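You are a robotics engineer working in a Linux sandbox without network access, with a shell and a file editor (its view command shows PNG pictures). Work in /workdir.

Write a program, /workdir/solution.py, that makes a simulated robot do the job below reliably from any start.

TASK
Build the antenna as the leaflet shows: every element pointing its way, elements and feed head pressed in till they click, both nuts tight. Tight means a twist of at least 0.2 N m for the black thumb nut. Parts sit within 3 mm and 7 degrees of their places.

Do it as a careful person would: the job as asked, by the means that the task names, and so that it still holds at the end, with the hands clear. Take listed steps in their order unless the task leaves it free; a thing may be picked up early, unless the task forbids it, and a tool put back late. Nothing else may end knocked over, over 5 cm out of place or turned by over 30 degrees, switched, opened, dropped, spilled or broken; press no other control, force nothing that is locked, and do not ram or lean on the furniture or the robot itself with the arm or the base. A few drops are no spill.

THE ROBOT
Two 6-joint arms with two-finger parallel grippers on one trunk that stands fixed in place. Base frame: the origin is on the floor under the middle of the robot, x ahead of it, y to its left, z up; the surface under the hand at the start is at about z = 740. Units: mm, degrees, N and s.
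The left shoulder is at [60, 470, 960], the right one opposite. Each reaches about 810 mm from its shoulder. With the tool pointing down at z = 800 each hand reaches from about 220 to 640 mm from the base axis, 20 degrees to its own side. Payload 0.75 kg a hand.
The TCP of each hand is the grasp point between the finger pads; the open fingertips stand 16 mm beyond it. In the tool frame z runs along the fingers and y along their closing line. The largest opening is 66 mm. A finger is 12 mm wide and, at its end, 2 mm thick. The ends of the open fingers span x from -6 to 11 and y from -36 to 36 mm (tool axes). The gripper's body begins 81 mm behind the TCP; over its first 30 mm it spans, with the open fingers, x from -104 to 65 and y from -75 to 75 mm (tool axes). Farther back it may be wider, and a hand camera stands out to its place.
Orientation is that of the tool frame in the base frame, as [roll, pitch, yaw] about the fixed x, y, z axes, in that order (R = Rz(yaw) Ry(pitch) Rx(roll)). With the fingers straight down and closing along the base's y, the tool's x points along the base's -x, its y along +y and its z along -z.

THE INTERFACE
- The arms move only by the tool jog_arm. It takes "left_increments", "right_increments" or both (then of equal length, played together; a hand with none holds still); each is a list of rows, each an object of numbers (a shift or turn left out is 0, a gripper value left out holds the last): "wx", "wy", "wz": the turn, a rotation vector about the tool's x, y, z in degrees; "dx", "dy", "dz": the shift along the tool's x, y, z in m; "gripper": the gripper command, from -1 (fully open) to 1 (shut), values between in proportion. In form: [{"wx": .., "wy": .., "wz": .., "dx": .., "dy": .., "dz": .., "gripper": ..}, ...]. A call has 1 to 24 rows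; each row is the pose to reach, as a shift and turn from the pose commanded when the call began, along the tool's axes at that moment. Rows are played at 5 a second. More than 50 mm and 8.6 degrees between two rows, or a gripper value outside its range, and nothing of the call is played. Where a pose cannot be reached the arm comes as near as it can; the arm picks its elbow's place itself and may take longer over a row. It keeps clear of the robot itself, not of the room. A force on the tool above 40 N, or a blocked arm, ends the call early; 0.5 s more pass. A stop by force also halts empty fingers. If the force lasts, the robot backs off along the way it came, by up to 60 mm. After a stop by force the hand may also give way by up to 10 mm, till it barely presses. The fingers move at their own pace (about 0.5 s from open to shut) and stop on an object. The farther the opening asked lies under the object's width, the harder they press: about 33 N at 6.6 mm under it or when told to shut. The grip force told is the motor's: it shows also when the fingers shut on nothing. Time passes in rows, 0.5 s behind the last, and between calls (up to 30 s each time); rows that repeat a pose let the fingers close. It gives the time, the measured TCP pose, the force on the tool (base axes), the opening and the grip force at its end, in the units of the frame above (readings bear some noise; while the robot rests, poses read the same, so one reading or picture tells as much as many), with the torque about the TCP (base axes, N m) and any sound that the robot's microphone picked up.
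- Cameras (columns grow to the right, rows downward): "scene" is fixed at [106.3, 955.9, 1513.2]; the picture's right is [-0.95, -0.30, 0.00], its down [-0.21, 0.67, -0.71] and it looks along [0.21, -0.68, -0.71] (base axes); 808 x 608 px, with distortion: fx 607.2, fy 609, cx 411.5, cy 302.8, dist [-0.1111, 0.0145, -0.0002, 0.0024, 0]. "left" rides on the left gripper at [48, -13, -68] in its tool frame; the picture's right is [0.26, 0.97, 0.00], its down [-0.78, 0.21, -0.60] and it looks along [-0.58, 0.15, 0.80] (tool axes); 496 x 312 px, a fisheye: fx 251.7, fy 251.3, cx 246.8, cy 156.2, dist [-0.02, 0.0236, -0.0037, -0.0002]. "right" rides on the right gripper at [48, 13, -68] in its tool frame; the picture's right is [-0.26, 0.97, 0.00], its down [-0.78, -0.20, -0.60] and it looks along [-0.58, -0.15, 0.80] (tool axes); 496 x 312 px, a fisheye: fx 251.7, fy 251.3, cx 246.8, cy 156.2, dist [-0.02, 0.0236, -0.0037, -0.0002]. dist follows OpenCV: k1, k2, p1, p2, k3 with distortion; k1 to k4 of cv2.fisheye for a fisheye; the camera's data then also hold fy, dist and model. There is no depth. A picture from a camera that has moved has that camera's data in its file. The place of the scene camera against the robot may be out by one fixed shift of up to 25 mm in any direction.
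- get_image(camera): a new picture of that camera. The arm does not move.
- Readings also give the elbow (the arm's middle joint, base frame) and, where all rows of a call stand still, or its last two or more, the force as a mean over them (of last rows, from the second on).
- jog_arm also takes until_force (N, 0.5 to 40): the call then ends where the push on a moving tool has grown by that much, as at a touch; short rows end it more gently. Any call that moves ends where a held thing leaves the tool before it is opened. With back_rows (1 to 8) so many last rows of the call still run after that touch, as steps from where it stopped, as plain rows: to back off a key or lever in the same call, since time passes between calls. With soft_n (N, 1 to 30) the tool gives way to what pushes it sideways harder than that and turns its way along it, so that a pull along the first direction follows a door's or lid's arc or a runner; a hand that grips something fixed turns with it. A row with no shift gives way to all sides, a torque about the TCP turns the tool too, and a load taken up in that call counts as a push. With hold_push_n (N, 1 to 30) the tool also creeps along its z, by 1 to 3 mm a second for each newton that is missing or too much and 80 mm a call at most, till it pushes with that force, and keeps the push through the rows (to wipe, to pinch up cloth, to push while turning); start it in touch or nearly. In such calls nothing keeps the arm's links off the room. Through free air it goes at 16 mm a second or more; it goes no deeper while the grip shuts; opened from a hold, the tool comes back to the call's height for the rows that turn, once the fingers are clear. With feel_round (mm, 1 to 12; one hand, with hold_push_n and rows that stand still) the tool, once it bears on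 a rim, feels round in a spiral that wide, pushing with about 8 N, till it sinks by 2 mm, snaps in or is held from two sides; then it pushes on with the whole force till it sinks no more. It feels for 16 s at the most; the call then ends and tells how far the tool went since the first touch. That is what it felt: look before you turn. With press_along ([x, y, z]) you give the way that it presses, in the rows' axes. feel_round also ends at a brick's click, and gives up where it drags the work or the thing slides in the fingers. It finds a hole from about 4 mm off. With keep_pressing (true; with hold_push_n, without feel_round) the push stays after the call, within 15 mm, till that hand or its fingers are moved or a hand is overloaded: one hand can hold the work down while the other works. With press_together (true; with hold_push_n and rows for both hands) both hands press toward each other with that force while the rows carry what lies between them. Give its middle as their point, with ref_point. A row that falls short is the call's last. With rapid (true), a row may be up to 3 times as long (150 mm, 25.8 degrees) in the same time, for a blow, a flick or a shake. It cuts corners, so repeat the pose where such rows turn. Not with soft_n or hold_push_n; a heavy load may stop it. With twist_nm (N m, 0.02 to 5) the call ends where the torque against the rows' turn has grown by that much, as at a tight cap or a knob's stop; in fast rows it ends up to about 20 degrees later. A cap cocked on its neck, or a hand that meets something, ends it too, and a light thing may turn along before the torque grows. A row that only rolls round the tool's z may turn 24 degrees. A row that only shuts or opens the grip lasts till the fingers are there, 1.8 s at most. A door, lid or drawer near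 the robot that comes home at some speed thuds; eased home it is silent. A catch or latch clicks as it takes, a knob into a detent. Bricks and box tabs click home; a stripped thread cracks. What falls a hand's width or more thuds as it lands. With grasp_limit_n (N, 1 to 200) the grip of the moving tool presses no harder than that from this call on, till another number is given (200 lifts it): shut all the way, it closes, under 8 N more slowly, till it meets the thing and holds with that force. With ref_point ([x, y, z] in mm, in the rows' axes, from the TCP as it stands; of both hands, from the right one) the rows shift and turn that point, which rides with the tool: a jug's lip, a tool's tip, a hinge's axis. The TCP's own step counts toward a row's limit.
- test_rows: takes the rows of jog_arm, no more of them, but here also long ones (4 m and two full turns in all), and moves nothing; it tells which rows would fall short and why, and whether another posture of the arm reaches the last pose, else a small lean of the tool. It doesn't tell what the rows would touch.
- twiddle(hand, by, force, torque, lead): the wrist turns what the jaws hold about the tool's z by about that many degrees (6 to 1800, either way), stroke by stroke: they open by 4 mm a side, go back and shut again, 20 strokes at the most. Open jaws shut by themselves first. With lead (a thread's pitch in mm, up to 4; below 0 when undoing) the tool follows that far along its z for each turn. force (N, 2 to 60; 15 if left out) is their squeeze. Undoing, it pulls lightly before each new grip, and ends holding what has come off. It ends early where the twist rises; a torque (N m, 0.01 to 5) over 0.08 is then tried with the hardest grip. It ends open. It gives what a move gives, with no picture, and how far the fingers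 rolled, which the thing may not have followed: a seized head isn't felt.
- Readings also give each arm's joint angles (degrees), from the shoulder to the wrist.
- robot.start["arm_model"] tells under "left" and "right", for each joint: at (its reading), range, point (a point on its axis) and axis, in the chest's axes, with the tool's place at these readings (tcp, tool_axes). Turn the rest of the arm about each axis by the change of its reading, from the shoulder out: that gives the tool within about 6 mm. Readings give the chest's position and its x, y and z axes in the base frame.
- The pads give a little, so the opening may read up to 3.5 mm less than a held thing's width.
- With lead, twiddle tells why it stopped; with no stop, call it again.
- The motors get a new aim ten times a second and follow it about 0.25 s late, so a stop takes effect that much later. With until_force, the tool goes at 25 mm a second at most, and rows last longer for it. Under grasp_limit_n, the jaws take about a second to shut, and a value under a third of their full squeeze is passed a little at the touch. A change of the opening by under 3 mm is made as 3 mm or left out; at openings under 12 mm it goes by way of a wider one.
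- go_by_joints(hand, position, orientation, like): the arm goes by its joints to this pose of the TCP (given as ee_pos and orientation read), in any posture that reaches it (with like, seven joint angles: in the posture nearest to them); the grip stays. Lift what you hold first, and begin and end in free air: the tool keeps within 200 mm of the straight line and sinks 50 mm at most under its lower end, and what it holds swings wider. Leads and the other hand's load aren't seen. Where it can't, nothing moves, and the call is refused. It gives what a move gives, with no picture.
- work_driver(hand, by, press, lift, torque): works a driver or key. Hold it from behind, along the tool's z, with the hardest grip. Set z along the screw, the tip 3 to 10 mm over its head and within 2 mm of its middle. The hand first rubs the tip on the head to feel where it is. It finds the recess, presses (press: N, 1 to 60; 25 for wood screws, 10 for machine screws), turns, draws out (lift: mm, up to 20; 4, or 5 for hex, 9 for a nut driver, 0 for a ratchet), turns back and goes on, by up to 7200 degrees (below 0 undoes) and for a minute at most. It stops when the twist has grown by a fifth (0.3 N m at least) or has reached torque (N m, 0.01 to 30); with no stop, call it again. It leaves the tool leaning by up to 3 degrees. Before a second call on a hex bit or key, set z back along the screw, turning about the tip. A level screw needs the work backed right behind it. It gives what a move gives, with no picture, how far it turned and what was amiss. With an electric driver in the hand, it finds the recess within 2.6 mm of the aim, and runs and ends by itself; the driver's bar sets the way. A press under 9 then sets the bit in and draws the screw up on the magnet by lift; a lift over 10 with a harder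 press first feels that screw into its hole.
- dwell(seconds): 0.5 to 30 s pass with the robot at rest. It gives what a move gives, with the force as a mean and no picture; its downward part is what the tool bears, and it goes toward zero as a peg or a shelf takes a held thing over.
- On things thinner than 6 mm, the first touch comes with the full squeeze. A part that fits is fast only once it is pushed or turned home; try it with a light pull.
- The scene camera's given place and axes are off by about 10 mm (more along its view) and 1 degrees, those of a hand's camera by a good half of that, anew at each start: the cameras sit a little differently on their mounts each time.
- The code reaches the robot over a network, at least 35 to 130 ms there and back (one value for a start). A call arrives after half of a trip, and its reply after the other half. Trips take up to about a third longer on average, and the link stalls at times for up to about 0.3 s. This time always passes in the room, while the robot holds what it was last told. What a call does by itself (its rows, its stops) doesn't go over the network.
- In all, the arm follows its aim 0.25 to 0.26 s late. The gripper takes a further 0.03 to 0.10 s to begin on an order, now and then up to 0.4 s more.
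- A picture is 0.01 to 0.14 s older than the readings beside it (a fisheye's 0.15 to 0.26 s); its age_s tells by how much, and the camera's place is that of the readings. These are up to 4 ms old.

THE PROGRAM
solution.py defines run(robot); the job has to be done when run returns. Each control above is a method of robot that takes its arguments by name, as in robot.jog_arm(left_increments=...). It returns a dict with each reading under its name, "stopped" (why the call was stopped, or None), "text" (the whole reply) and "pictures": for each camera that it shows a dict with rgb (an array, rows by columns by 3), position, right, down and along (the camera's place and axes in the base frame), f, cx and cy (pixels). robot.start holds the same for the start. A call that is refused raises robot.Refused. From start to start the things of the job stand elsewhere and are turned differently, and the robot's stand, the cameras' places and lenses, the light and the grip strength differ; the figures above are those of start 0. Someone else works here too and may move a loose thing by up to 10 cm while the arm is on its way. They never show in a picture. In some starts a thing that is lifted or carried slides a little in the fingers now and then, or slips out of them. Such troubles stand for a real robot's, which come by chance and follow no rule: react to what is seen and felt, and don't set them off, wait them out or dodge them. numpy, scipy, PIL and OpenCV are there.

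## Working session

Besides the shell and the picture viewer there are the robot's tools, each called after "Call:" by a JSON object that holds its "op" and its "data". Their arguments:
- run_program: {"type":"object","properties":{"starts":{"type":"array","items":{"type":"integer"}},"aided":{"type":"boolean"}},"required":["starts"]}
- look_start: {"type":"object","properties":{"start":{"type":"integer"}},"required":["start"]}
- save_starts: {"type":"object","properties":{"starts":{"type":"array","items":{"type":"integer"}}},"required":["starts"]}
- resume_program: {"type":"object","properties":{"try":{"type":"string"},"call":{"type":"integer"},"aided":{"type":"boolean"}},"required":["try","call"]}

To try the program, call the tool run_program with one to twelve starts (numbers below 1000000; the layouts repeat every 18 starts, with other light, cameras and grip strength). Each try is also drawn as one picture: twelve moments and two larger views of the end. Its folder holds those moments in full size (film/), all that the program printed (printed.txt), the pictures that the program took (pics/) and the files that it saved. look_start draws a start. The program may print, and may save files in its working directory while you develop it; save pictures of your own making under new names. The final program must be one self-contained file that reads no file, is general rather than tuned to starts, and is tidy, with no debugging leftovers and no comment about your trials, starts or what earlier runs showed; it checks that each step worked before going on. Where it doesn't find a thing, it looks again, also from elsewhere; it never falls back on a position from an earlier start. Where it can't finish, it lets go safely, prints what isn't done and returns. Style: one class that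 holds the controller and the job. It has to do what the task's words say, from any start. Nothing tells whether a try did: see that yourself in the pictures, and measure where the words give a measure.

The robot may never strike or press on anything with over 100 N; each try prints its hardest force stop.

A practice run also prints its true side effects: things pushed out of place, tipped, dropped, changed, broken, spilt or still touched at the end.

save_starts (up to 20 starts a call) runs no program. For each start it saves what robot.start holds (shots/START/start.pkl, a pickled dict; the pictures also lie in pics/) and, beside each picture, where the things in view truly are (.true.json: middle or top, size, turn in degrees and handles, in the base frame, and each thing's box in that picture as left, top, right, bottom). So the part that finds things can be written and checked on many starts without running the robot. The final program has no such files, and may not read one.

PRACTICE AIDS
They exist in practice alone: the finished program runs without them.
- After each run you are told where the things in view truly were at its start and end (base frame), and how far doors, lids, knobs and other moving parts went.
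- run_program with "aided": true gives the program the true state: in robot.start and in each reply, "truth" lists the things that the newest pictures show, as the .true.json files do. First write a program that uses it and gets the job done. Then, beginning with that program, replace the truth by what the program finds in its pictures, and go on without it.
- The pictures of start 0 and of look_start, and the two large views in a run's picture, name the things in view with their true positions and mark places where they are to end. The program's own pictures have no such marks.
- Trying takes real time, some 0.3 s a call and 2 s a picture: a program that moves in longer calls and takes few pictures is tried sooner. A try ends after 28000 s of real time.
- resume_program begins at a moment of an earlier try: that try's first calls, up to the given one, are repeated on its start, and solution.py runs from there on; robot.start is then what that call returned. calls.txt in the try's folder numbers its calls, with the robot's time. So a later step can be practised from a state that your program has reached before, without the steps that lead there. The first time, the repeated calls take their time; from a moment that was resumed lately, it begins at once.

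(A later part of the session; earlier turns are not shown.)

View /workdir/v/a.png

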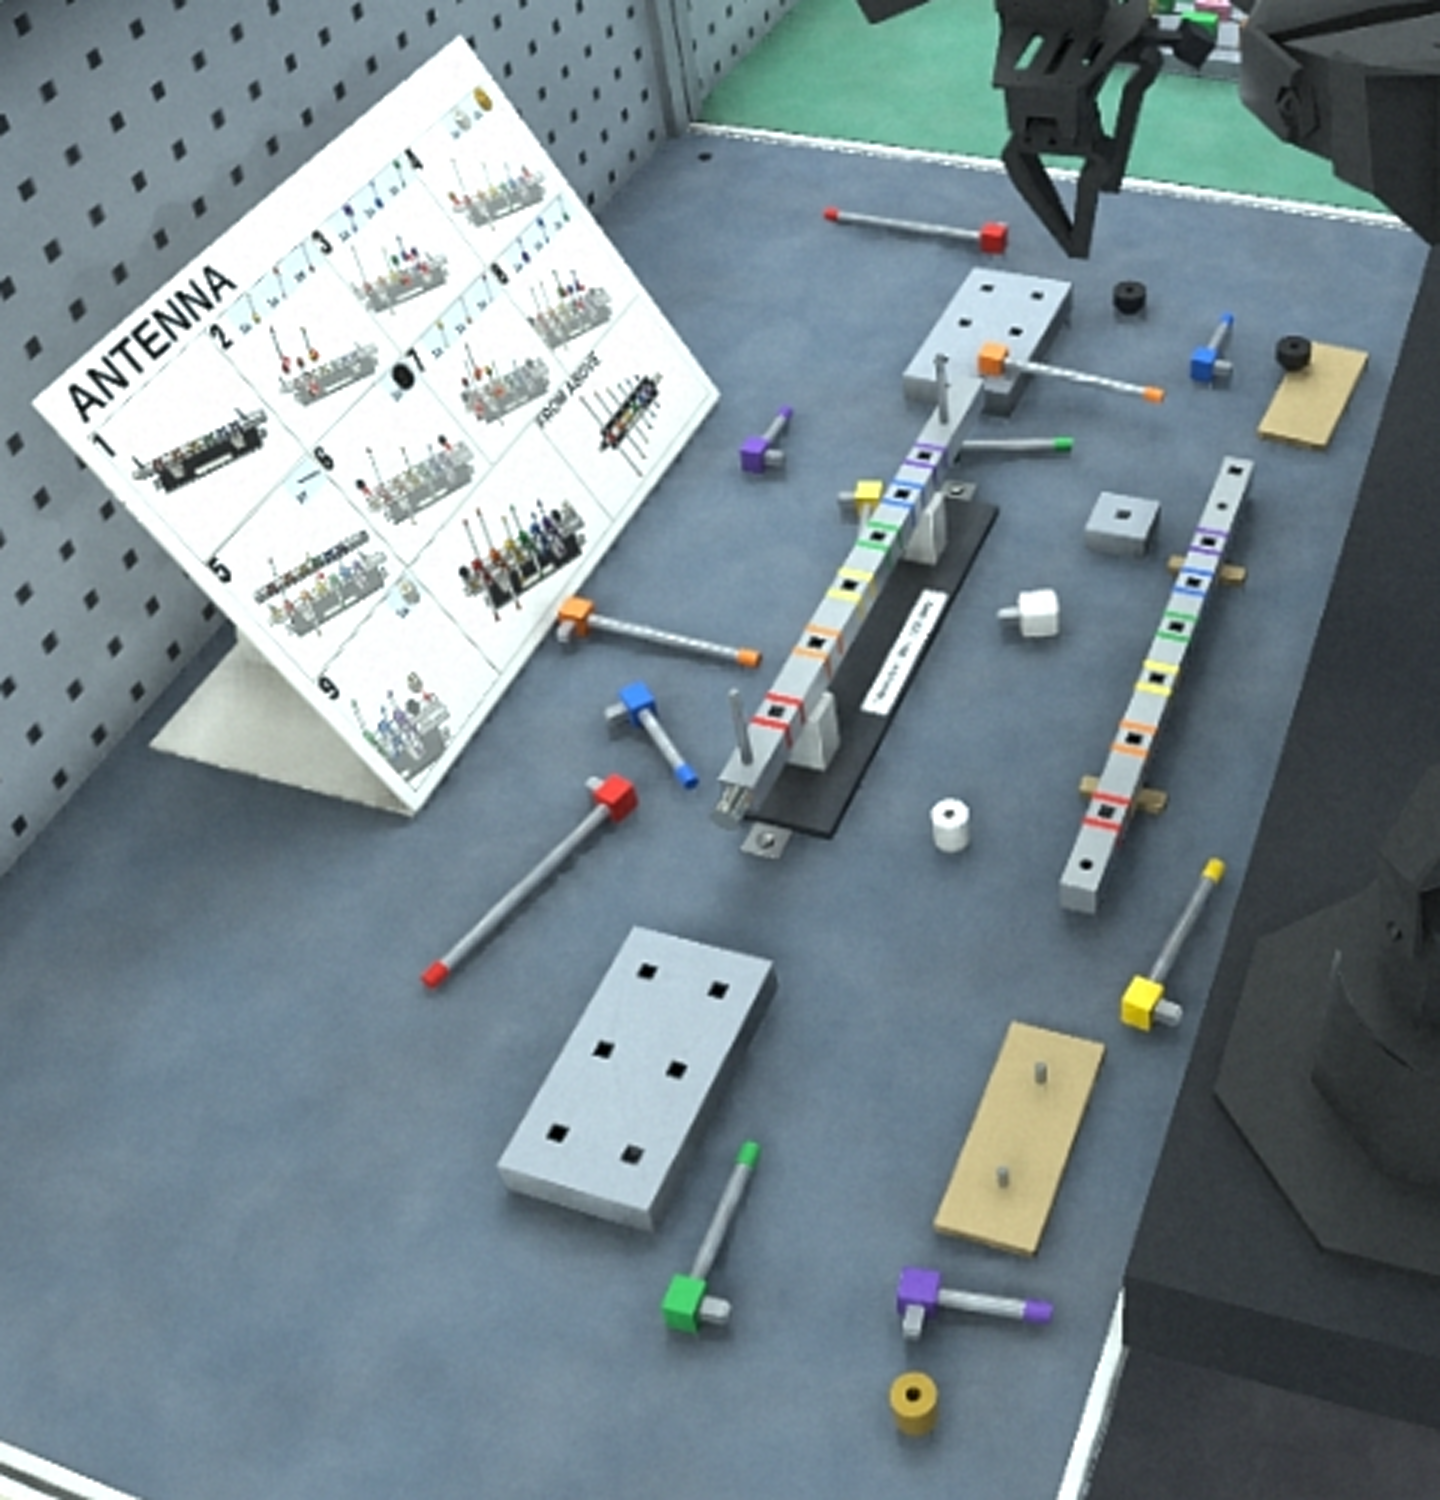

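View /workdir/v/m0.png

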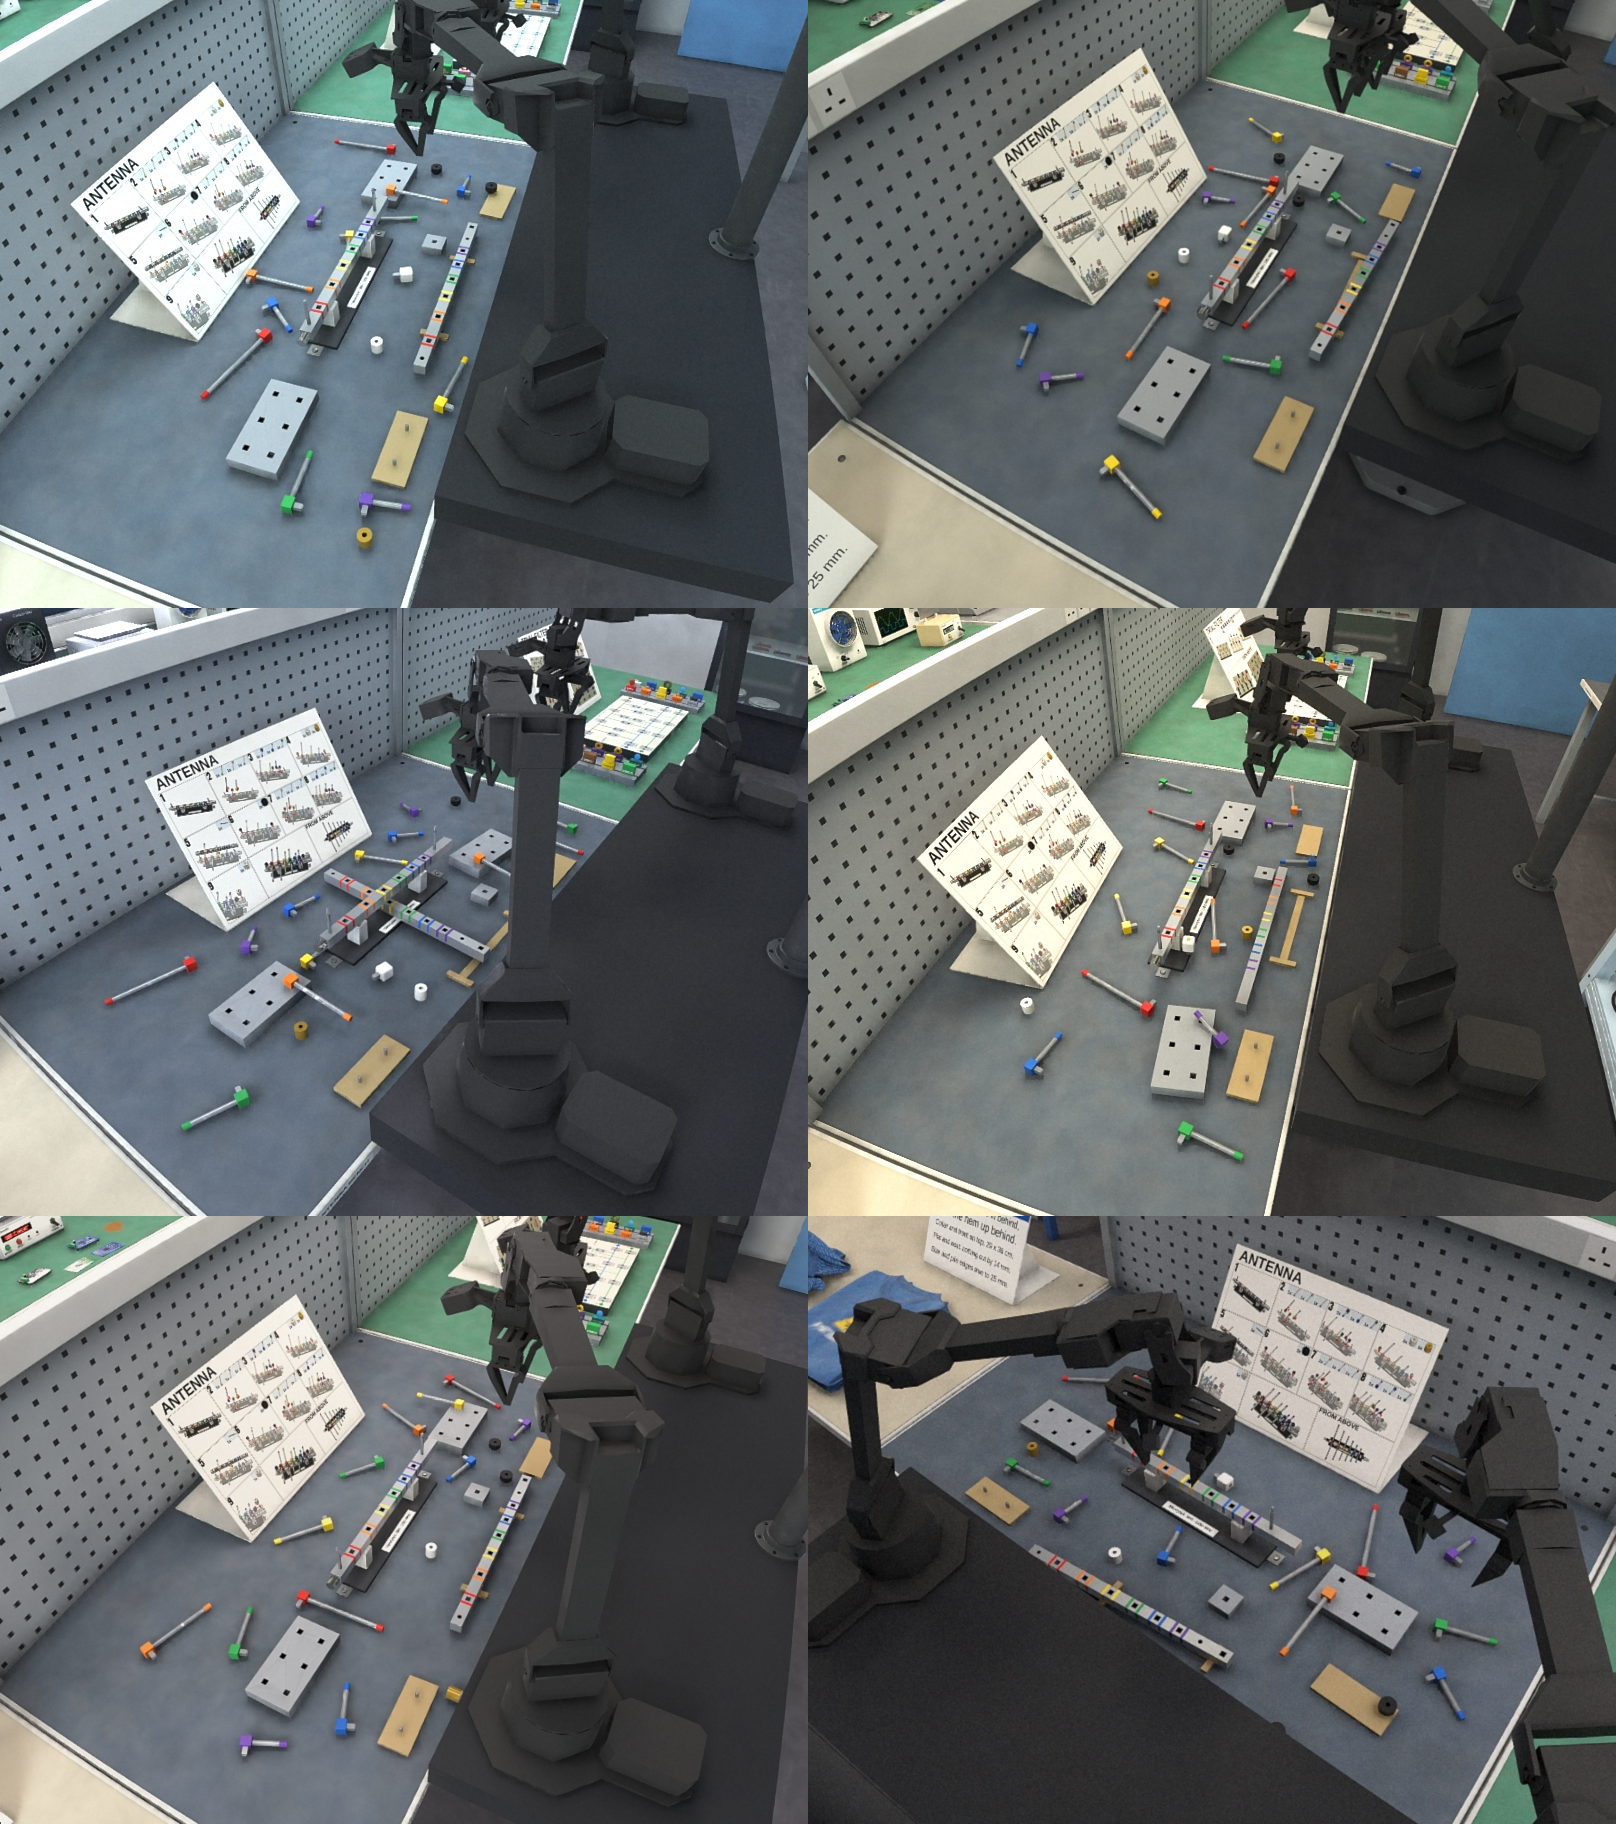

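View /workdir/v/m1.png

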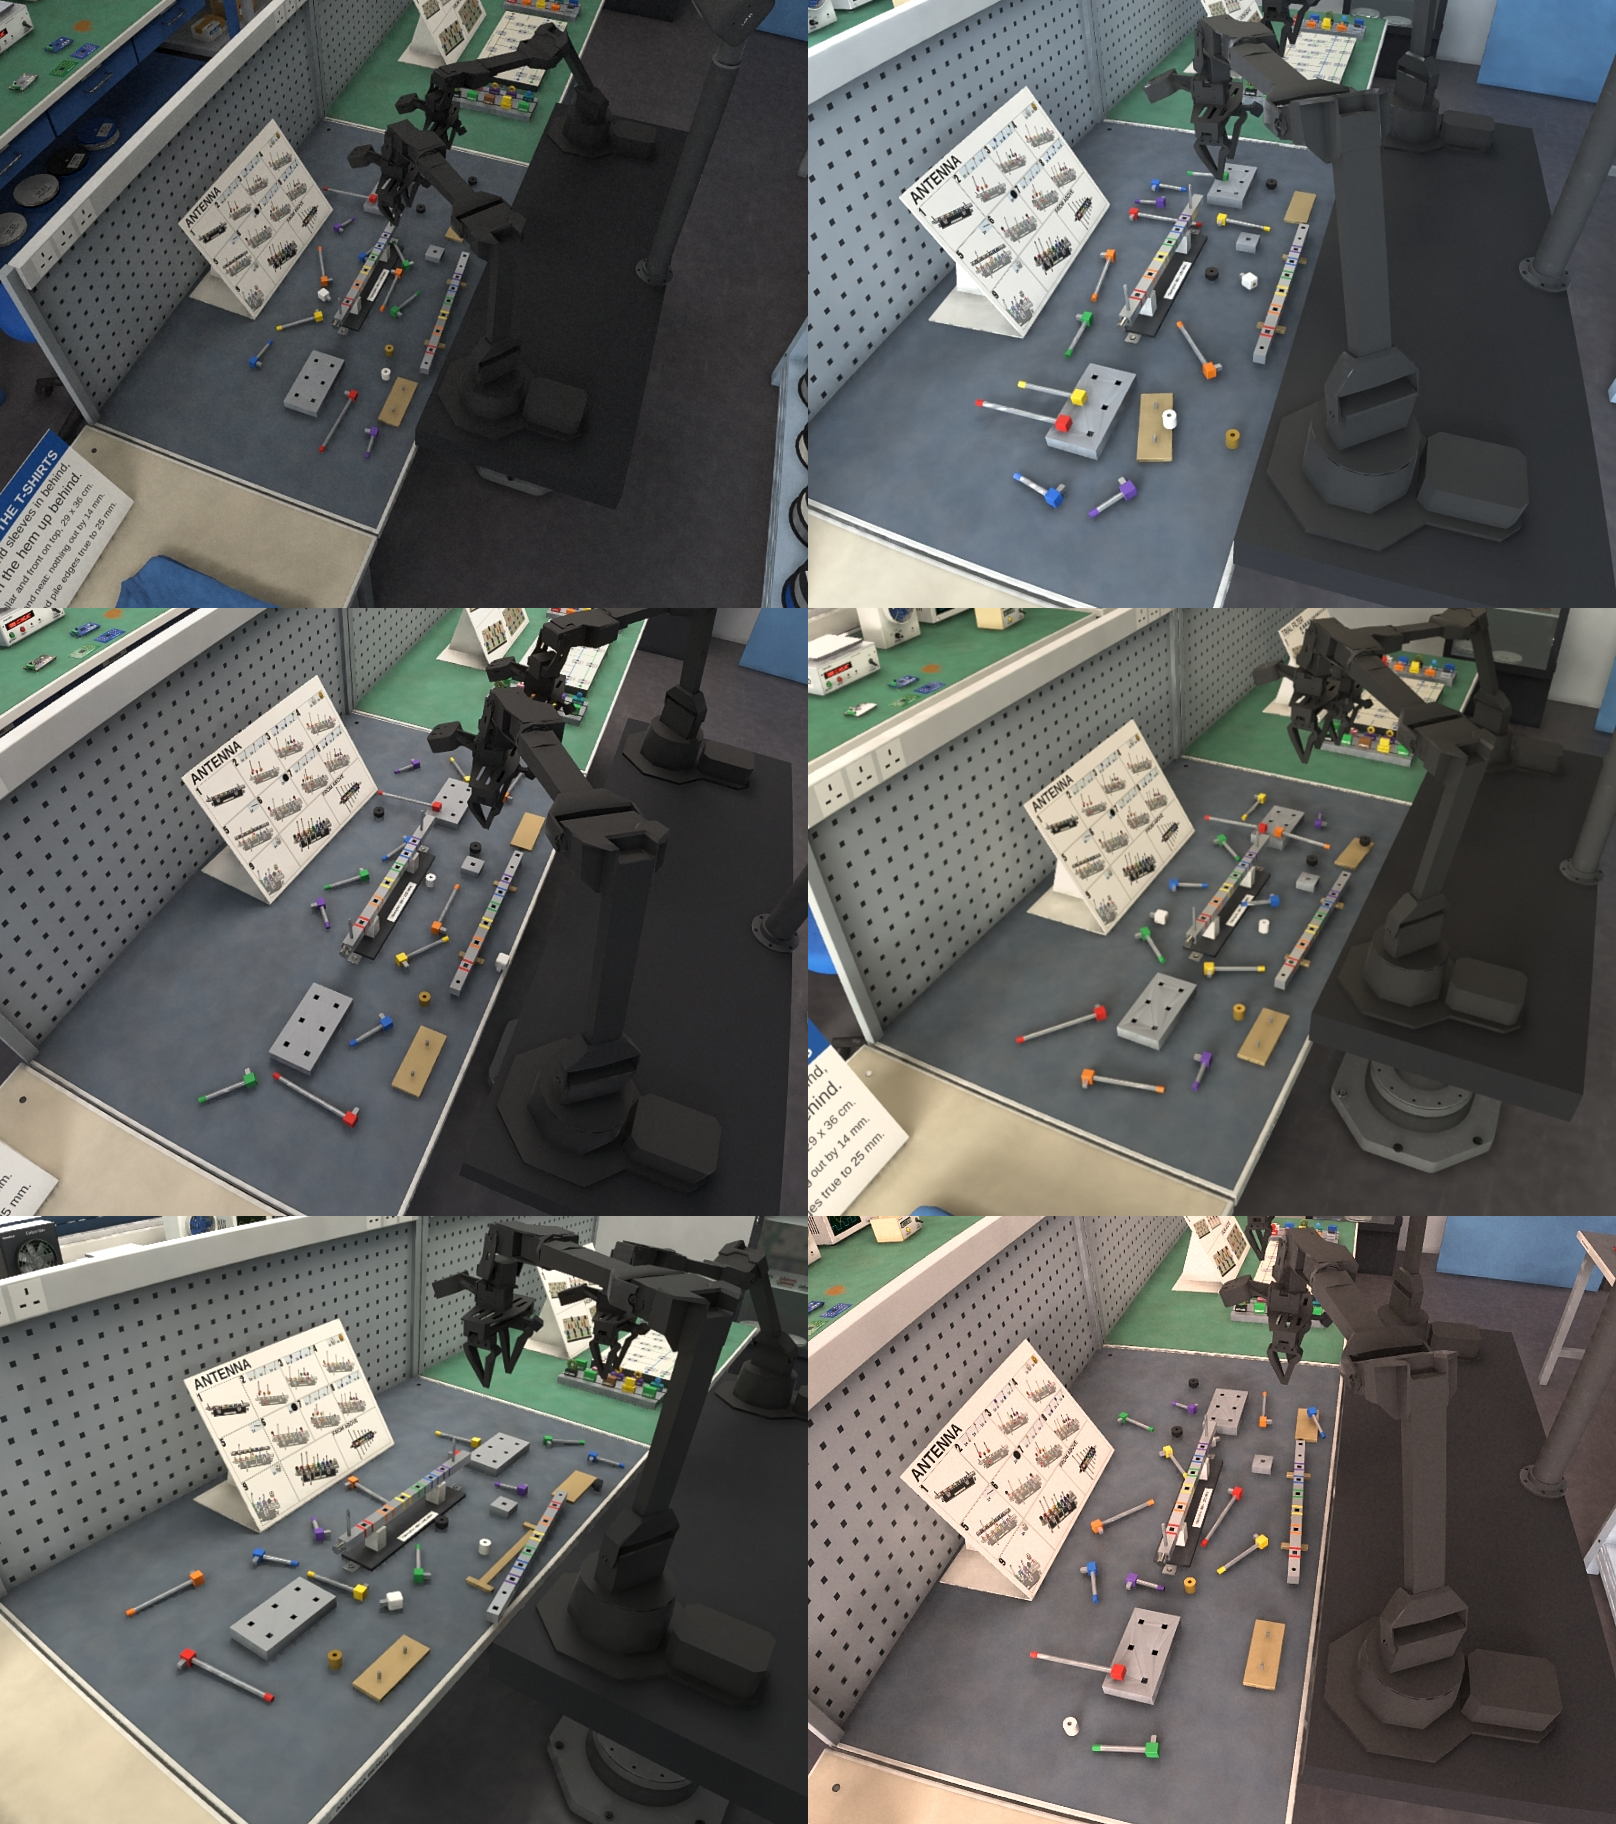

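View /workdir/v/m2.png

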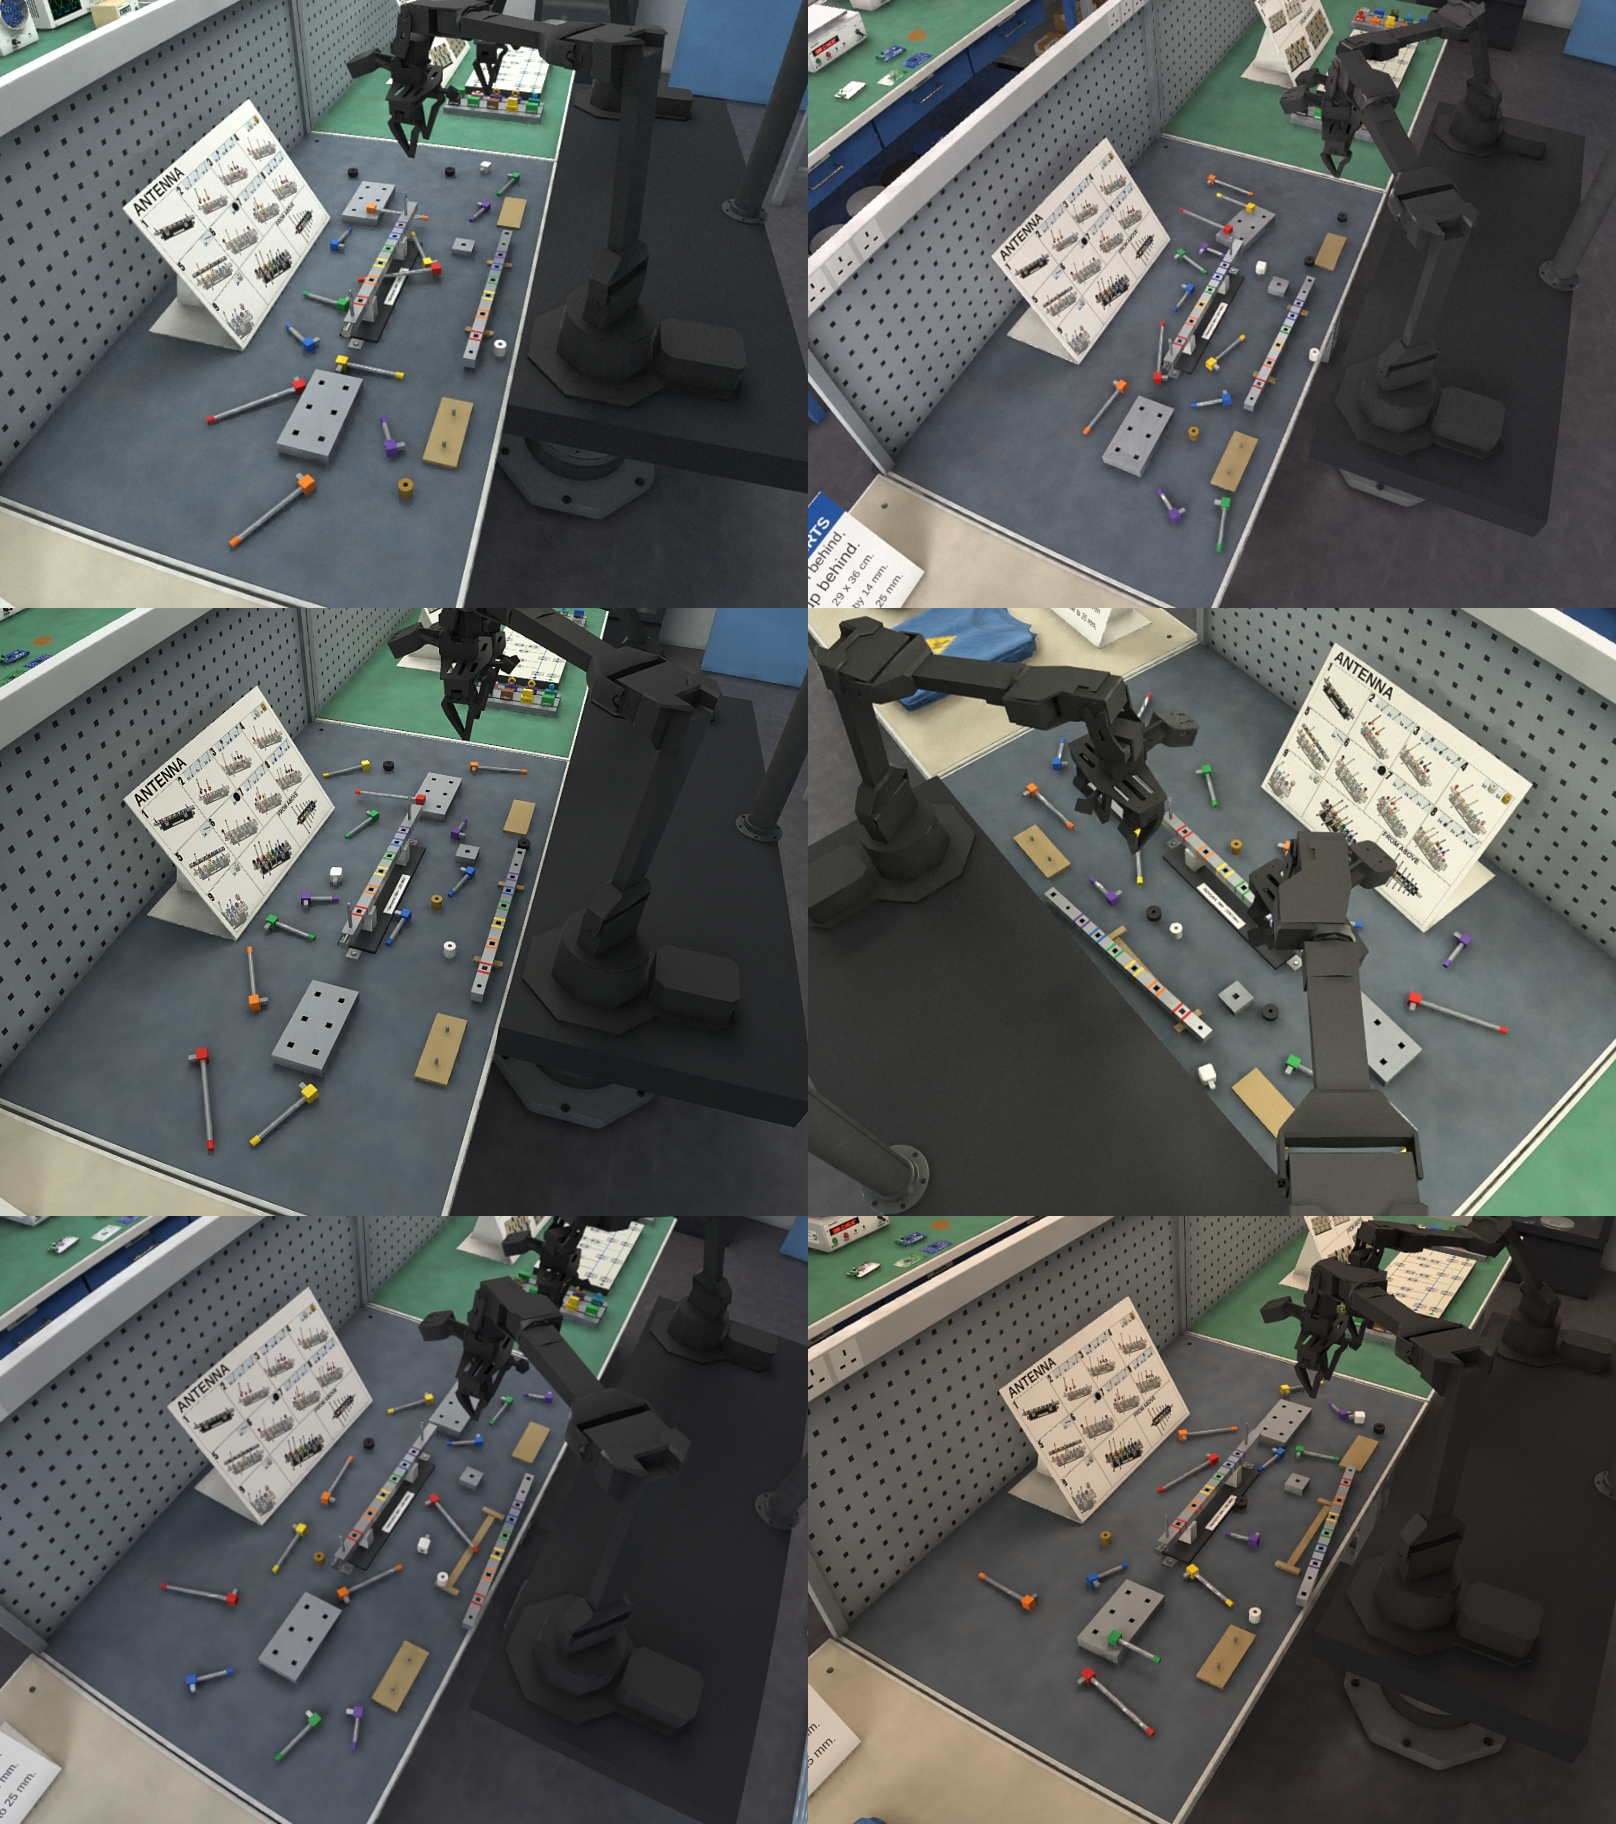

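```bash
cd /workdir; python -c "
import json,pickle
from collections import Counter
names=Counter()
for i in range(18):
    seen={}
    for c in ['scene','left','right']:
        d=json.load(open(f'shots/{i}/pics/000_{c}.true.json'))
        for t in d['things']:
            seen[(t['name'],tuple(t['centre']))]=t
    print('start',i,len(seen))
    s=''
    for (n,c),t in seen.items():
        names[n]+=1
        extra={k:v for k,v in t.items() if k not in('name','centre','size','yaw','tilt','foot_top_z','box')}
        s+=' | %s %d,%d,%d y%d t%d %s'%(n.replace(' antenna element','').replace(' ','_')[:8],*c,t['yaw'],t['tilt'],extra or '')
    print(s)
print(names)
"
```

```text
start 0 16
 | upper_bo 268,174,758 y-90 t0  | red 568,428,747 y74 t90  | red 595,-278,747 y-4 t90  | orange 579,236,747 y180 t90  | orange 404,-77,761 y89 t3  | yellow 206,367,747 y-98 t90  | yellow 494,118,752 y-75 t90  | green 369,593,747 y-87 t90  | green 431,-7,747 y-158 t90  | blue 543,315,747 y141 t90  | blue 315,-173,747 y-91 t90  | purple 248,598,748 y-170 t90  | purple 589,21,748 y-87 t90  | brass_sp 258,646,750 y-179 t0  | white_sp 352,327,750 y5 t0  | black_th 260,-161,756 y130 t0 
start 1 16
 | upper_bo 253,264,758 y-94 t0  | red 391,365,747 y81 t90  | red 580,53,747 y6 t90  | orange 545,524,747 y91 t90  | orange 514,143,747 y86 t90  | yellow 410,787,747 y161 t90  | yellow 611,-137,747 y-28 t90  | green 353,501,747 y13 t90  | green 343,64,747 y154 t90  | blue 705,652,747 y109 t90  | blue 275,-145,747 y-9 t90  | purple 604,679,748 y-140 t90  | purple 587,163,748 y-160 t90  | brass_sp 590,421,750 y-57 t0  | white_sp 570,342,750 y159 t0  | black_th 440,87,748 y-77 t0 
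start 2 16
 | upper_bo 426,198,758 y177 t0  | red 668,585,747 y72 t90  | red 311,-206,747 y-179 t90  | orange 397,458,761 y90 t3  | orange 331,-19,761 y83 t3  | yellow 472,348,752 y86 t90  | yellow 569,76,747 y-155 t90  | green 389,684,747 y67 t90  | green 328,-303,747 y-12 t90  | blue 594,281,747 y-99 t90  | blue 580,-35,747 y-128 t90  | purple 602,408,748 y-56 t90  | purple 648,-148,748 y-24 t90  | brass_sp 384,513,750 y78 t0  | white_sp 283,338,750 y-104 t0  | black_th 576,-236,748 y167 t0 
start 3 16
 | upper_bo 296,211,750 y90 t90  | red 511,422,747 y-18 t90  | red 585,-113,747 y-13 t90  | orange 388,221,751 y108 t90  | orange 318,-284,747 y-78 t90  | yellow 575,238,747 y-55 t90  | yellow 547,29,747 y156 t90  | green 282,645,747 y171 t90  | green 637,-243,747 y168 t90  | blue 567,576,747 y-100 t90  | blue 269,-24,753 y103 t177  | purple 333,468,761 y-119 t16  | purple 336,-151,748 y-163 t90  | brass_sp 327,229,750 y-158 t0  | white_sp 643,504,750 y16 t0  | black_th 227,32,748 y-136 t0 
start 4 16
 | upper_bo 249,164,758 y-88 t0  | red 432,412,747 y-177 t90  | red 468,-253,747 y164 t90  | orange 653,560,747 y-106 t90  | orange 569,-106,747 y-24 t90  | yellow 589,279,747 y49 t90  | yellow 513,-175,761 y-90 t3  | green 551,510,747 y-70 t90  | green 577,80,747 y50 t90  | blue 334,548,747 y-67 t90  | blue 393,-5,747 y72 t90  | purple 413,659,748 y-153 t90  | purple 327,-178,748 y76 t90  | brass_sp 200,458,750 y-90 t90  | white_sp 351,219,750 y168 t0  | black_th 296,-23,748 y-79 t0 
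start 5 16
 | upper_bo 230,169,758 y-84 t0  | red 601,573,747 y120 t90  | red 570,-71,747 y21 t90  | orange 570,448,747 y-4 t90  | orange 367,-75,761 y90 t3  | yellow 559,366,747 y-160 t90  | yellow 452,-1,747 y160 t90  | green 325,499,747 y-84 t90  | green 497,-275,747 y-71 t90  | blue 366,184,747 y17 t90  | blue 393,-296,747 y-122 t90  | purple 320,373,748 y-4 t90  | purple 644,-202,748 y-13 t90  | brass_sp 377,536,750 y89 t0  | white_sp 291,247,750 y-79 t0  | black_th 202,-134,748 y-94 t0 
start 6 16
 | upper_bo 239,223,758 y-86 t0  | red 363,594,747 y86 t90  | red 622,-69,760 y-90 t4  | orange 397,205,747 y92 t90  | orange 581,185,747 y-59 t90  | yellow 562,372,747 y40 t90  | yellow 341,-144,751 y-78 t90  | green 335,233,747 y-111 t90  | green 407,81,752 y133 t90  | blue 593,492,747 y-95 t90  | blue 482,101,752 y0 t97  | purple 276,620,748 y97 t90  | purple 590,30,748 y-113 t90  | brass_sp 324,381,750 y89 t0  | white_sp 306,446,750 y37 t0  | black_th 423,-97,748 y-23 t0 
start 7 16
 | upper_bo 230,69,758 y-90 t0  | red 536,475,760 y-90 t4  | red 520,-77,747 y-177 t90  | orange 336,251,747 y-48 t90  | orange 573,129,747 y99 t90  | yellow 513,425,761 y-90 t3  | yellow 356,-107,747 y-180 t90  | green 546,287,747 y93 t90  | green 478,-250,762 y-88 t3  | blue 462,564,747 y-14 t90  | blue 557,-200,747 y-175 t90  | purple 362,553,748 y53 t90  | purple 576,-141,748 y3 t90  | brass_sp 230,415,750 y-76 t0  | white_sp 327,414,758 y115 t0  | black_th 370,68,748 y-106 t0 
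start 8 16
 | upper_bo 300,120,758 y-90 t0  | red 431,576,747 y-6 t90  | red 586,-125,760 y-90 t4  | orange 382,127,747 y-88 t90  | orange 381,-311,747 y-95 t90  | yellow 385,245,747 y-124 t90  | yellow 521,-310,747 y-46 t90  | green 570,626,747 y48 t90  | green 609,144,747 y46 t90  | blue 407,436,747 y57 t90  | blue 551,19,752 y44 t87  | purple 608,250,748 y133 t90  | purple 657,-263,748 y52 t90  | brass_sp 344,342,750 y-19 t0  | white_sp 446,75,750 y130 t0  | black_th 638,-72,748 y-29 t0 
start 9 16
 | upper_bo 264,294,758 y-92 t0  | red 586,722,747 y48 t90  | red 559,15,760 y-91 t4  | orange 421,796,747 y-166 t90  | orange 390,18,761 y89 t3  | yellow 364,474,747 y-153 t90  | yellow 565,-103,747 y86 t90  | green 541,478,747 y141 t90  | green 542,103,747 y141 t90  | blue 559,269,747 y-154 t90  | blue 401,258,751 y-142 t90  | purple 324,718,748 y96 t90  | purple 384,-118,748 y-78 t90  | brass_sp 314,572,750 y146 t0  | white_sp 361,332,750 y177 t0  | black_th 258,-48,756 y-177 t0 
start 10 16
 | upper_bo 271,294,756 y99 t2  | red 475,816,747 y-171 t90  | red 570,157,747 y90 t90  | orange 695,755,747 y79 t90  | orange 613,322,747 y173 t90  | yellow 488,559,747 y7 t90  | yellow 610,4,747 y4 t90  | green 408,432,747 y-54 t90  | green 402,-124,747 y-142 t90  | blue 610,587,747 y-157 t90  | blue 291,-98,747 y-169 t90  | purple 617,464,748 y-36 t90  | purple 406,118,748 y4 t90  | brass_sp 375,693,750 y-179 t0  | white_sp 344,332,750 y74 t0  | black_th 446,317,748 y15 t0 
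start 11 16
 | upper_bo 244,66,758 y-86 t0  | red 535,490,760 y-92 t4  | red 390,116,747 y75 t90  | orange 571,152,747 y-133 t90  | orange 354,-259,747 y-83 t90  | yellow 332,203,747 y52 t90  | yellow 516,-14,751 y-51 t90  | green 424,590,747 y9 t90  | green 645,-140,747 y160 t90  | blue 579,324,747 y115 t90  | blue 230,-208,752 y31 t20  | purple 482,311,748 y175 t90  | purple 547,-237,748 y-24 t90  | brass_sp 403,295,750 y31 t0  | white_sp 512,583,750 y3 t0  | black_th 551,-331,748 y16 t0 
start 12 16
 | upper_bo 252,279,758 y-90 t0  | red 558,624,747 y41 t90  | red 427,275,750 y-67 t4  | orange 455,791,747 y60 t90  | orange 490,86,761 y92 t3  | yellow 407,521,747 y-178 t90  | yellow 407,178,752 y122 t90  | green 541,366,747 y-12 t90  | green 289,-130,747 y71 t90  | blue 546,469,747 y-34 t90  | blue 577,178,747 y-95 t90  | purple 334,630,748 y-61 t90  | purple 330,6,748 y68 t90  | brass_sp 288,713,750 y58 t0  | white_sp 211,415,750 y100 t0  | black_th 656,-87,748 y-142 t0 
start 13 16
 | upper_bo 319,347,758 y-91 t0  | red 544,471,747 y-68 t90  | red 623,73,760 y-102 t4  | orange 596,644,747 y82 t90  | orange 624,-89,747 y175 t90  | yellow 414,420,747 y-109 t90  | yellow 579,-20,761 y-102 t3  | green 283,778,747 y105 t90  | green 600,211,747 y160 t90  | blue 402,543,747 y33 t90  | blue 575,319,747 y86 t90  | purple 378,776,748 y-37 t90  | purple 567,157,748 y178 t90  | brass_sp 400,630,750 y104 t0  | white_sp 244,356,750 y-178 t0  | black_th 339,96,749 y-150 t7 
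start 14 16
 | upper_bo 228,311,758 y-90 t0  | red 552,791,747 y124 t90  | red 536,25,760 y-90 t4  | orange 584,561,747 y-58 t90  | orange 338,-182,747 y-168 t90  | yellow 436,774,747 y64 t90  | yellow 682,-77,747 y39 t90  | green 576,452,747 y173 t90  | green 571,119,747 y68 t90  | blue 403,384,747 y83 t90  | blue 327,232,747 y73 t90  | purple 555,363,748 y-156 t90  | purple 360,67,748 y-96 t90  | brass_sp 349,303,750 y-48 t0  | white_sp 296,409,750 y-94 t0  | black_th 588,-116,748 y-86 t0 
start 15 16
 | upper_bo 233,114,758 y96 t0  | red 598,562,747 y35 t90  | red 573,-298,747 y-61 t90  | orange 318,476,747 y-86 t90  | orange 548,88,747 y-146 t90  | yellow 375,278,747 y-124 t90  | yellow 304,-388,747 y-7 t90  | green 582,325,747 y-118 t90  | green 333,-225,747 y-70 t90  | blue 420,581,747 y50 t90  | blue 552,-56,747 y-49 t90  | purple 297,255,748 y92 t90  | purple 665,-213,748 y-171 t90  | brass_sp 527,177,750 y-102 t0  | white_sp 335,107,750 y-12 t0  | black_th 328,158,748 y78 t0 
start 16 16
 | upper_bo 257,276,750 y-86 t0  | red 722,641,747 y17 t90  | red 366,279,749 y150 t90  | orange 439,470,747 y-122 t90  | orange 626,284,747 y-83 t90  | yellow 630,481,747 y92 t90  | yellow 607,9,747 y49 t90  | green 408,774,747 y75 t90  | green 411,-70,747 y84 t90  | blue 591,769,747 y-133 t90  | blue 440,55,747 y30 t90  | purple 331,718,748 y113 t90  | purple 345,-168,748 y10 t90  | brass_sp 556,473,750 y-48 t0  | white_sp 324,403,758 y-12 t0  | black_th 624,170,748 y-135 t0 
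start 17 16
 | upper_bo 269,302,756 y98 t2  | red 413,821,747 y165 t90  | red 601,278,747 y70 t90  | orange 720,711,747 y-6 t90  | orange 626,135,747 y-137 t90  | yellow 404,538,747 y162 t90  | yellow 515,-140,747 y-129 t90  | green 436,725,762 y90 t3  | green 381,94,747 y-167 t90  | blue 576,597,747 y-115 t90  | blue 468,155,747 y76 t90  | purple 410,387,748 y3 t90  | purple 403,-97,748 y-39 t90  | brass_sp 634,524,750 y-153 t0  | white_sp 301,555,750 y142 t0  | black_th 454,311,749 y78 t6 
Counter({'red antenna element': 36, 'orange antenna element': 36, 'yellow antenna element': 36, 'green antenna element': 36, 'blue antenna element': 36, 'purple antenna element': 36, 'upper boom': 18, 'brass spacer': 18, 'white spacer': 18, 'black thumb nut': 18})
```

```bash
cd /workdir; cat > solution.py <<'EOF'
import numpy as np, time, pickle, os
from scipy.spatial.transform import Rotation as Rot
def run(robot):
    print(os.getcwd(), os.cpu_count(), [a for a in dir(robot) if not a.startswith('_')])
    st = robot.start
    log=[]
    def pose(r,h): return np.array(r[h+'_ee_pos']), Rot.from_euler('xyz', r[h+'_orientation'], degrees=True).as_matrix()
    cur=[st]
    def move(h,p,R):
        p0,R0=pose(cur[0],h)
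        d=R0.T@(np.array(p)-p0); w=Rot.from_matrix(R0.T@R).as_rotvec(degrees=True)
        n=int(max(1,np.ceil(np.linalg.norm(d)/30),np.ceil(np.linalg.norm(w)/6)))
        rows=[dict(dx=d[0]*k/n/1000,dy=d[1]*k/n/1000,dz=d[2]*k/n/1000,wx=w[0]*k/n,wy=w[1]*k/n,wz=w[2]*k/n) for k in range(1,n+1)]
        t=time.time()
        r=robot.jog_arm(**{h+'_increments':rows})
        cur[0]=r
        print('move',p,n,'real',round(time.time()-t,2),r['stopped'],list(r['pictures']) if 'pictures' in r else None)
        print(r['text'])
    def shot(c):
        t=time.time()
        r=robot.get_image(camera=c)
        print('shot',round(time.time()-t,2), r['text'])
        log.append((c,r))
    down=np.diag([-1.,1,-1])
    def tilt(a): return Rot.from_euler('y',-a,degrees=True).as_matrix()@down
    for p,a in [([560,200,980],10),([620,260,930],10),([620,130,930],10),([620,200,860],10),([620,280,860],10),([620,120,860],10),([500,200,950],-20),([450,300,850],0),([450,100,850],0)]:
        move('left',p,tilt(a))
        shot('left')
    shot('scene')
    pickle.dump(log,open('log.pkl','wb'))
EOF
python - <<'EOF'
import json,numpy as np,cv2
c=json.load(open('/workdir/shots/0/pics/000_scene.json'))
R=np.array([c['right'],c['down'],c['along']]);K=np.array([[c['f'],0,c['cx']],[0,c['fy'],c['cy']],[0,0,1]])
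def hit(u,v,z):
    x=cv2.undistortPoints(np.array([[[u,v]]],float),K,np.array(c['dist']))[0,0]
    d=R.T@np.r_[x,1];p=np.array(c['position']);return (p+d*(z-p[2])/d[2]).round()
print(hit(198,340,740),hit(299,202,740),hit(110,318,740))
print(hit(306,325,790),hit(375,210,790))
EOF
```

```text
[663. 414. 740.] [667.  -5. 740.] [849. 419. 740.]
[473. 365. 790.] [472.  37. 790.]
```

Call:
{"op": "run_program", "data": {"starts": [0]}}

```text
start 0: the program ran to its end; ended at 16 s after 19 calls; force stops 0; side effects: none; picture: runs/002_start0/film.png
truly, at the start (base frame, mm): upper boom middle [268.0, 174.0, 758.0], turned -90.0 degrees; red antenna element middle [568.0, 428.0, 747.0], turned 74.0 degrees; red antenna element middle [595.0, -278.0, 747.0], turned -4.0 degrees; orange antenna element middle [579.0, 236.0, 747.0], turned 180.0 degrees; orange antenna element middle [404.0, -77.0, 761.0], turned 89.0 degrees; yellow antenna element middle [206.0, 367.0, 747.0], turned -98.0 degrees; yellow antenna element middle [494.0, 118.0, 752.0], turned -75.0 degrees; green antenna element middle [369.0, 593.0, 747.0], turned -87.0 degrees; green antenna element middle [431.0, -7.0, 747.0], turned -158.0 degrees; blue antenna element middle [543.0, 315.0, 747.0], turned 141.0 degrees; blue antenna element middle [315.0, -173.0, 747.0], turned -91.0 degrees; purple antenna element middle [248.0, 598.0, 748.0], turned -170.0 degrees; purple antenna element middle [589.0, 21.0, 748.0], turned -87.0 degrees; brass spacer middle [258.0, 646.0, 750.0], turned -179.0 degrees; white spacer middle [352.0, 327.0, 750.0], turned 5.0 degrees; black thumb nut middle [260.0, -161.0, 756.0], turned 130.0 degrees
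truly, at the end (base frame, mm): upper boom middle [268.0, 174.0, 758.0], turned -90.0 degrees; red antenna element middle [568.0, 428.0, 747.0], turned 74.0 degrees; red antenna element middle [595.0, -278.0, 747.0], turned -4.0 degrees; orange antenna element middle [579.0, 236.0, 747.0], turned 180.0 degrees; orange antenna element middle [404.0, -77.0, 761.0], turned 89.0 degrees; yellow antenna element middle [206.0, 367.0, 747.0], turned -98.0 degrees; yellow antenna element middle [494.0, 118.0, 752.0], turned -75.0 degrees; green antenna element middle [369.0, 593.0, 747.0], turned -87.0 degrees; green antenna element middle [431.0, -7.0, 747.0], turned -158.0 degrees; blue antenna element middle [543.0, 315.0, 747.0], turned 141.0 degrees; blue antenna element middle [315.0, -173.0, 747.0], turned -91.0 degrees; purple antenna element middle [248.0, 598.0, 748.0], turned -170.0 degrees; purple antenna element middle [589.0, 21.0, 748.0], turned -87.0 degrees; brass spacer middle [258.0, 646.0, 750.0], turned -179.0 degrees; white spacer middle [352.0, 327.0, 750.0], turned 5.0 degrees; black thumb nut middle [260.0, -161.0, 756.0], turned 130.0 degrees
0.0], [0.0, 0.0, 1.0]]
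shot 0.59 taken
move [500, 200, 950] 6 real 1.05 None []
t: 11.7
left_ee_pos: [500.9, 197.3, 930.4]
left_orientation: [178.8, -20.9, -179.7]
left_contact_force: [11.3, -5.9, 0.0]
left_moment: [0.01, -0.07, -0.02]
left_gripper_width: 65.9
left_finger_force: 0.1
left_joint angles: [28.4, 58.1, 0.0, 22.6, 10.0, 118.1, 31.7]
left_elbow: [312.0, 334.0, 1068.0]
right_ee_pos: [276.6, -88.7, 1068.2]
right_orientation: [-179.4, -0.3, 180.0]
right_contact_force: [1.2, -0.9, -1.1]
right_moment: [-0.05, 0.03, 0.0]
right_gripper_width: 65.9
right_finger_force: 0.0
right_joint angles: [60.4, 16.6, 0.0, 66.2, 0.0, 97.8, 60.3]
right_elbow: [130.9, -346.1, 1230.1]
left joints allow a turn about the tool's z of: [200.0, -140.0]
chest position: [0.1, 0.1, 959.9]
chest axes: [[1.0, 0.0, 0.0], [0.0, 1.0, 0.0], [0.0, 0.0, 1.0]]
shot 0.92 taken
move [450, 300, 850] 5 real 0.95 None []
t: 13.6
left_ee_pos: [449.0, 298.4, 857.8]
left_orientation: [-179.4, -0.5, -179.8]
left_contact_force: [6.3, -2.7, -2.1]
left_moment: [-0.02, 0.14, 0.0]
left_gripper_width: 65.9
left_finger_force: 0.1
left_joint angles: [23.5, 22.6, 0.0, 98.9, 0.9, 58.8, 23.2]
left_elbow: [215.9, 402.2, 1214.1]
right_ee_pos: [276.6, -88.7, 1068.2]
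right_orientation: [-179.5, -0.3, 180.0]
right_contact_force: [-0.5, 0.5, 0.3]
right_moment: [-0.03, 0.02, 0.03]
right_gripper_width: 65.9
right_finger_force: 0.1
right_joint angles: [60.4, 16.6, 0.0, 66.2, 0.0, 97.8, 60.3]
right_elbow: [130.9, -346.1, 1230.1]
left joints allow a turn about the tool's z of: [190.0, -150.0]
chest position: [0.1, 0.1, 959.9]
chest axes: [[1.0, 0.0, 0.0], [0.0, 1.0, 0.0], [0.0, 0.0, 1.0]]
shot 0.63 taken
move [450, 100, 850] 7 real 1.49 None []
t: 15.7
left_ee_pos: [451.0, 102.1, 861.3]
left_orientation: [-179.6, 1.6, 179.9]
left_contact_force: [-6.4, 6.7, -0.4]
left_moment: [-0.15, -0.1, 0.02]
left_gripper_width: 65.9
left_finger_force: 0.1
left_joint angles: [43.5, 41.6, 0.0, 64.7, -0.8, 72.3, 43.7]
left_elbow: [237.2, 302.0, 1144.9]
right_ee_pos: [276.6, -88.7, 1068.2]
right_orientation: [-179.5, -0.3, 180.0]
right_contact_force: [0.3, 0.5, 0.3]
right_moment: [-0.04, 0.01, -0.02]
right_gripper_width: 65.9
right_finger_force: 0.0
right_joint angles: [60.4, 16.6, 0.0, 66.2, 0.0, 97.8, 60.3]
right_elbow: [130.9, -346.1, 1230.1]
left joints allow a turn about the tool's z of: [220.0, -130.0]
chest position: [0.1, 0.1, 959.9]
chest axes: [[1.0, 0.0, 0.0], [0.0, 1.0, 0.0], [0.0, 0.0, 1.0]]
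shot 0.65 taken
shot 0.9 taken
```

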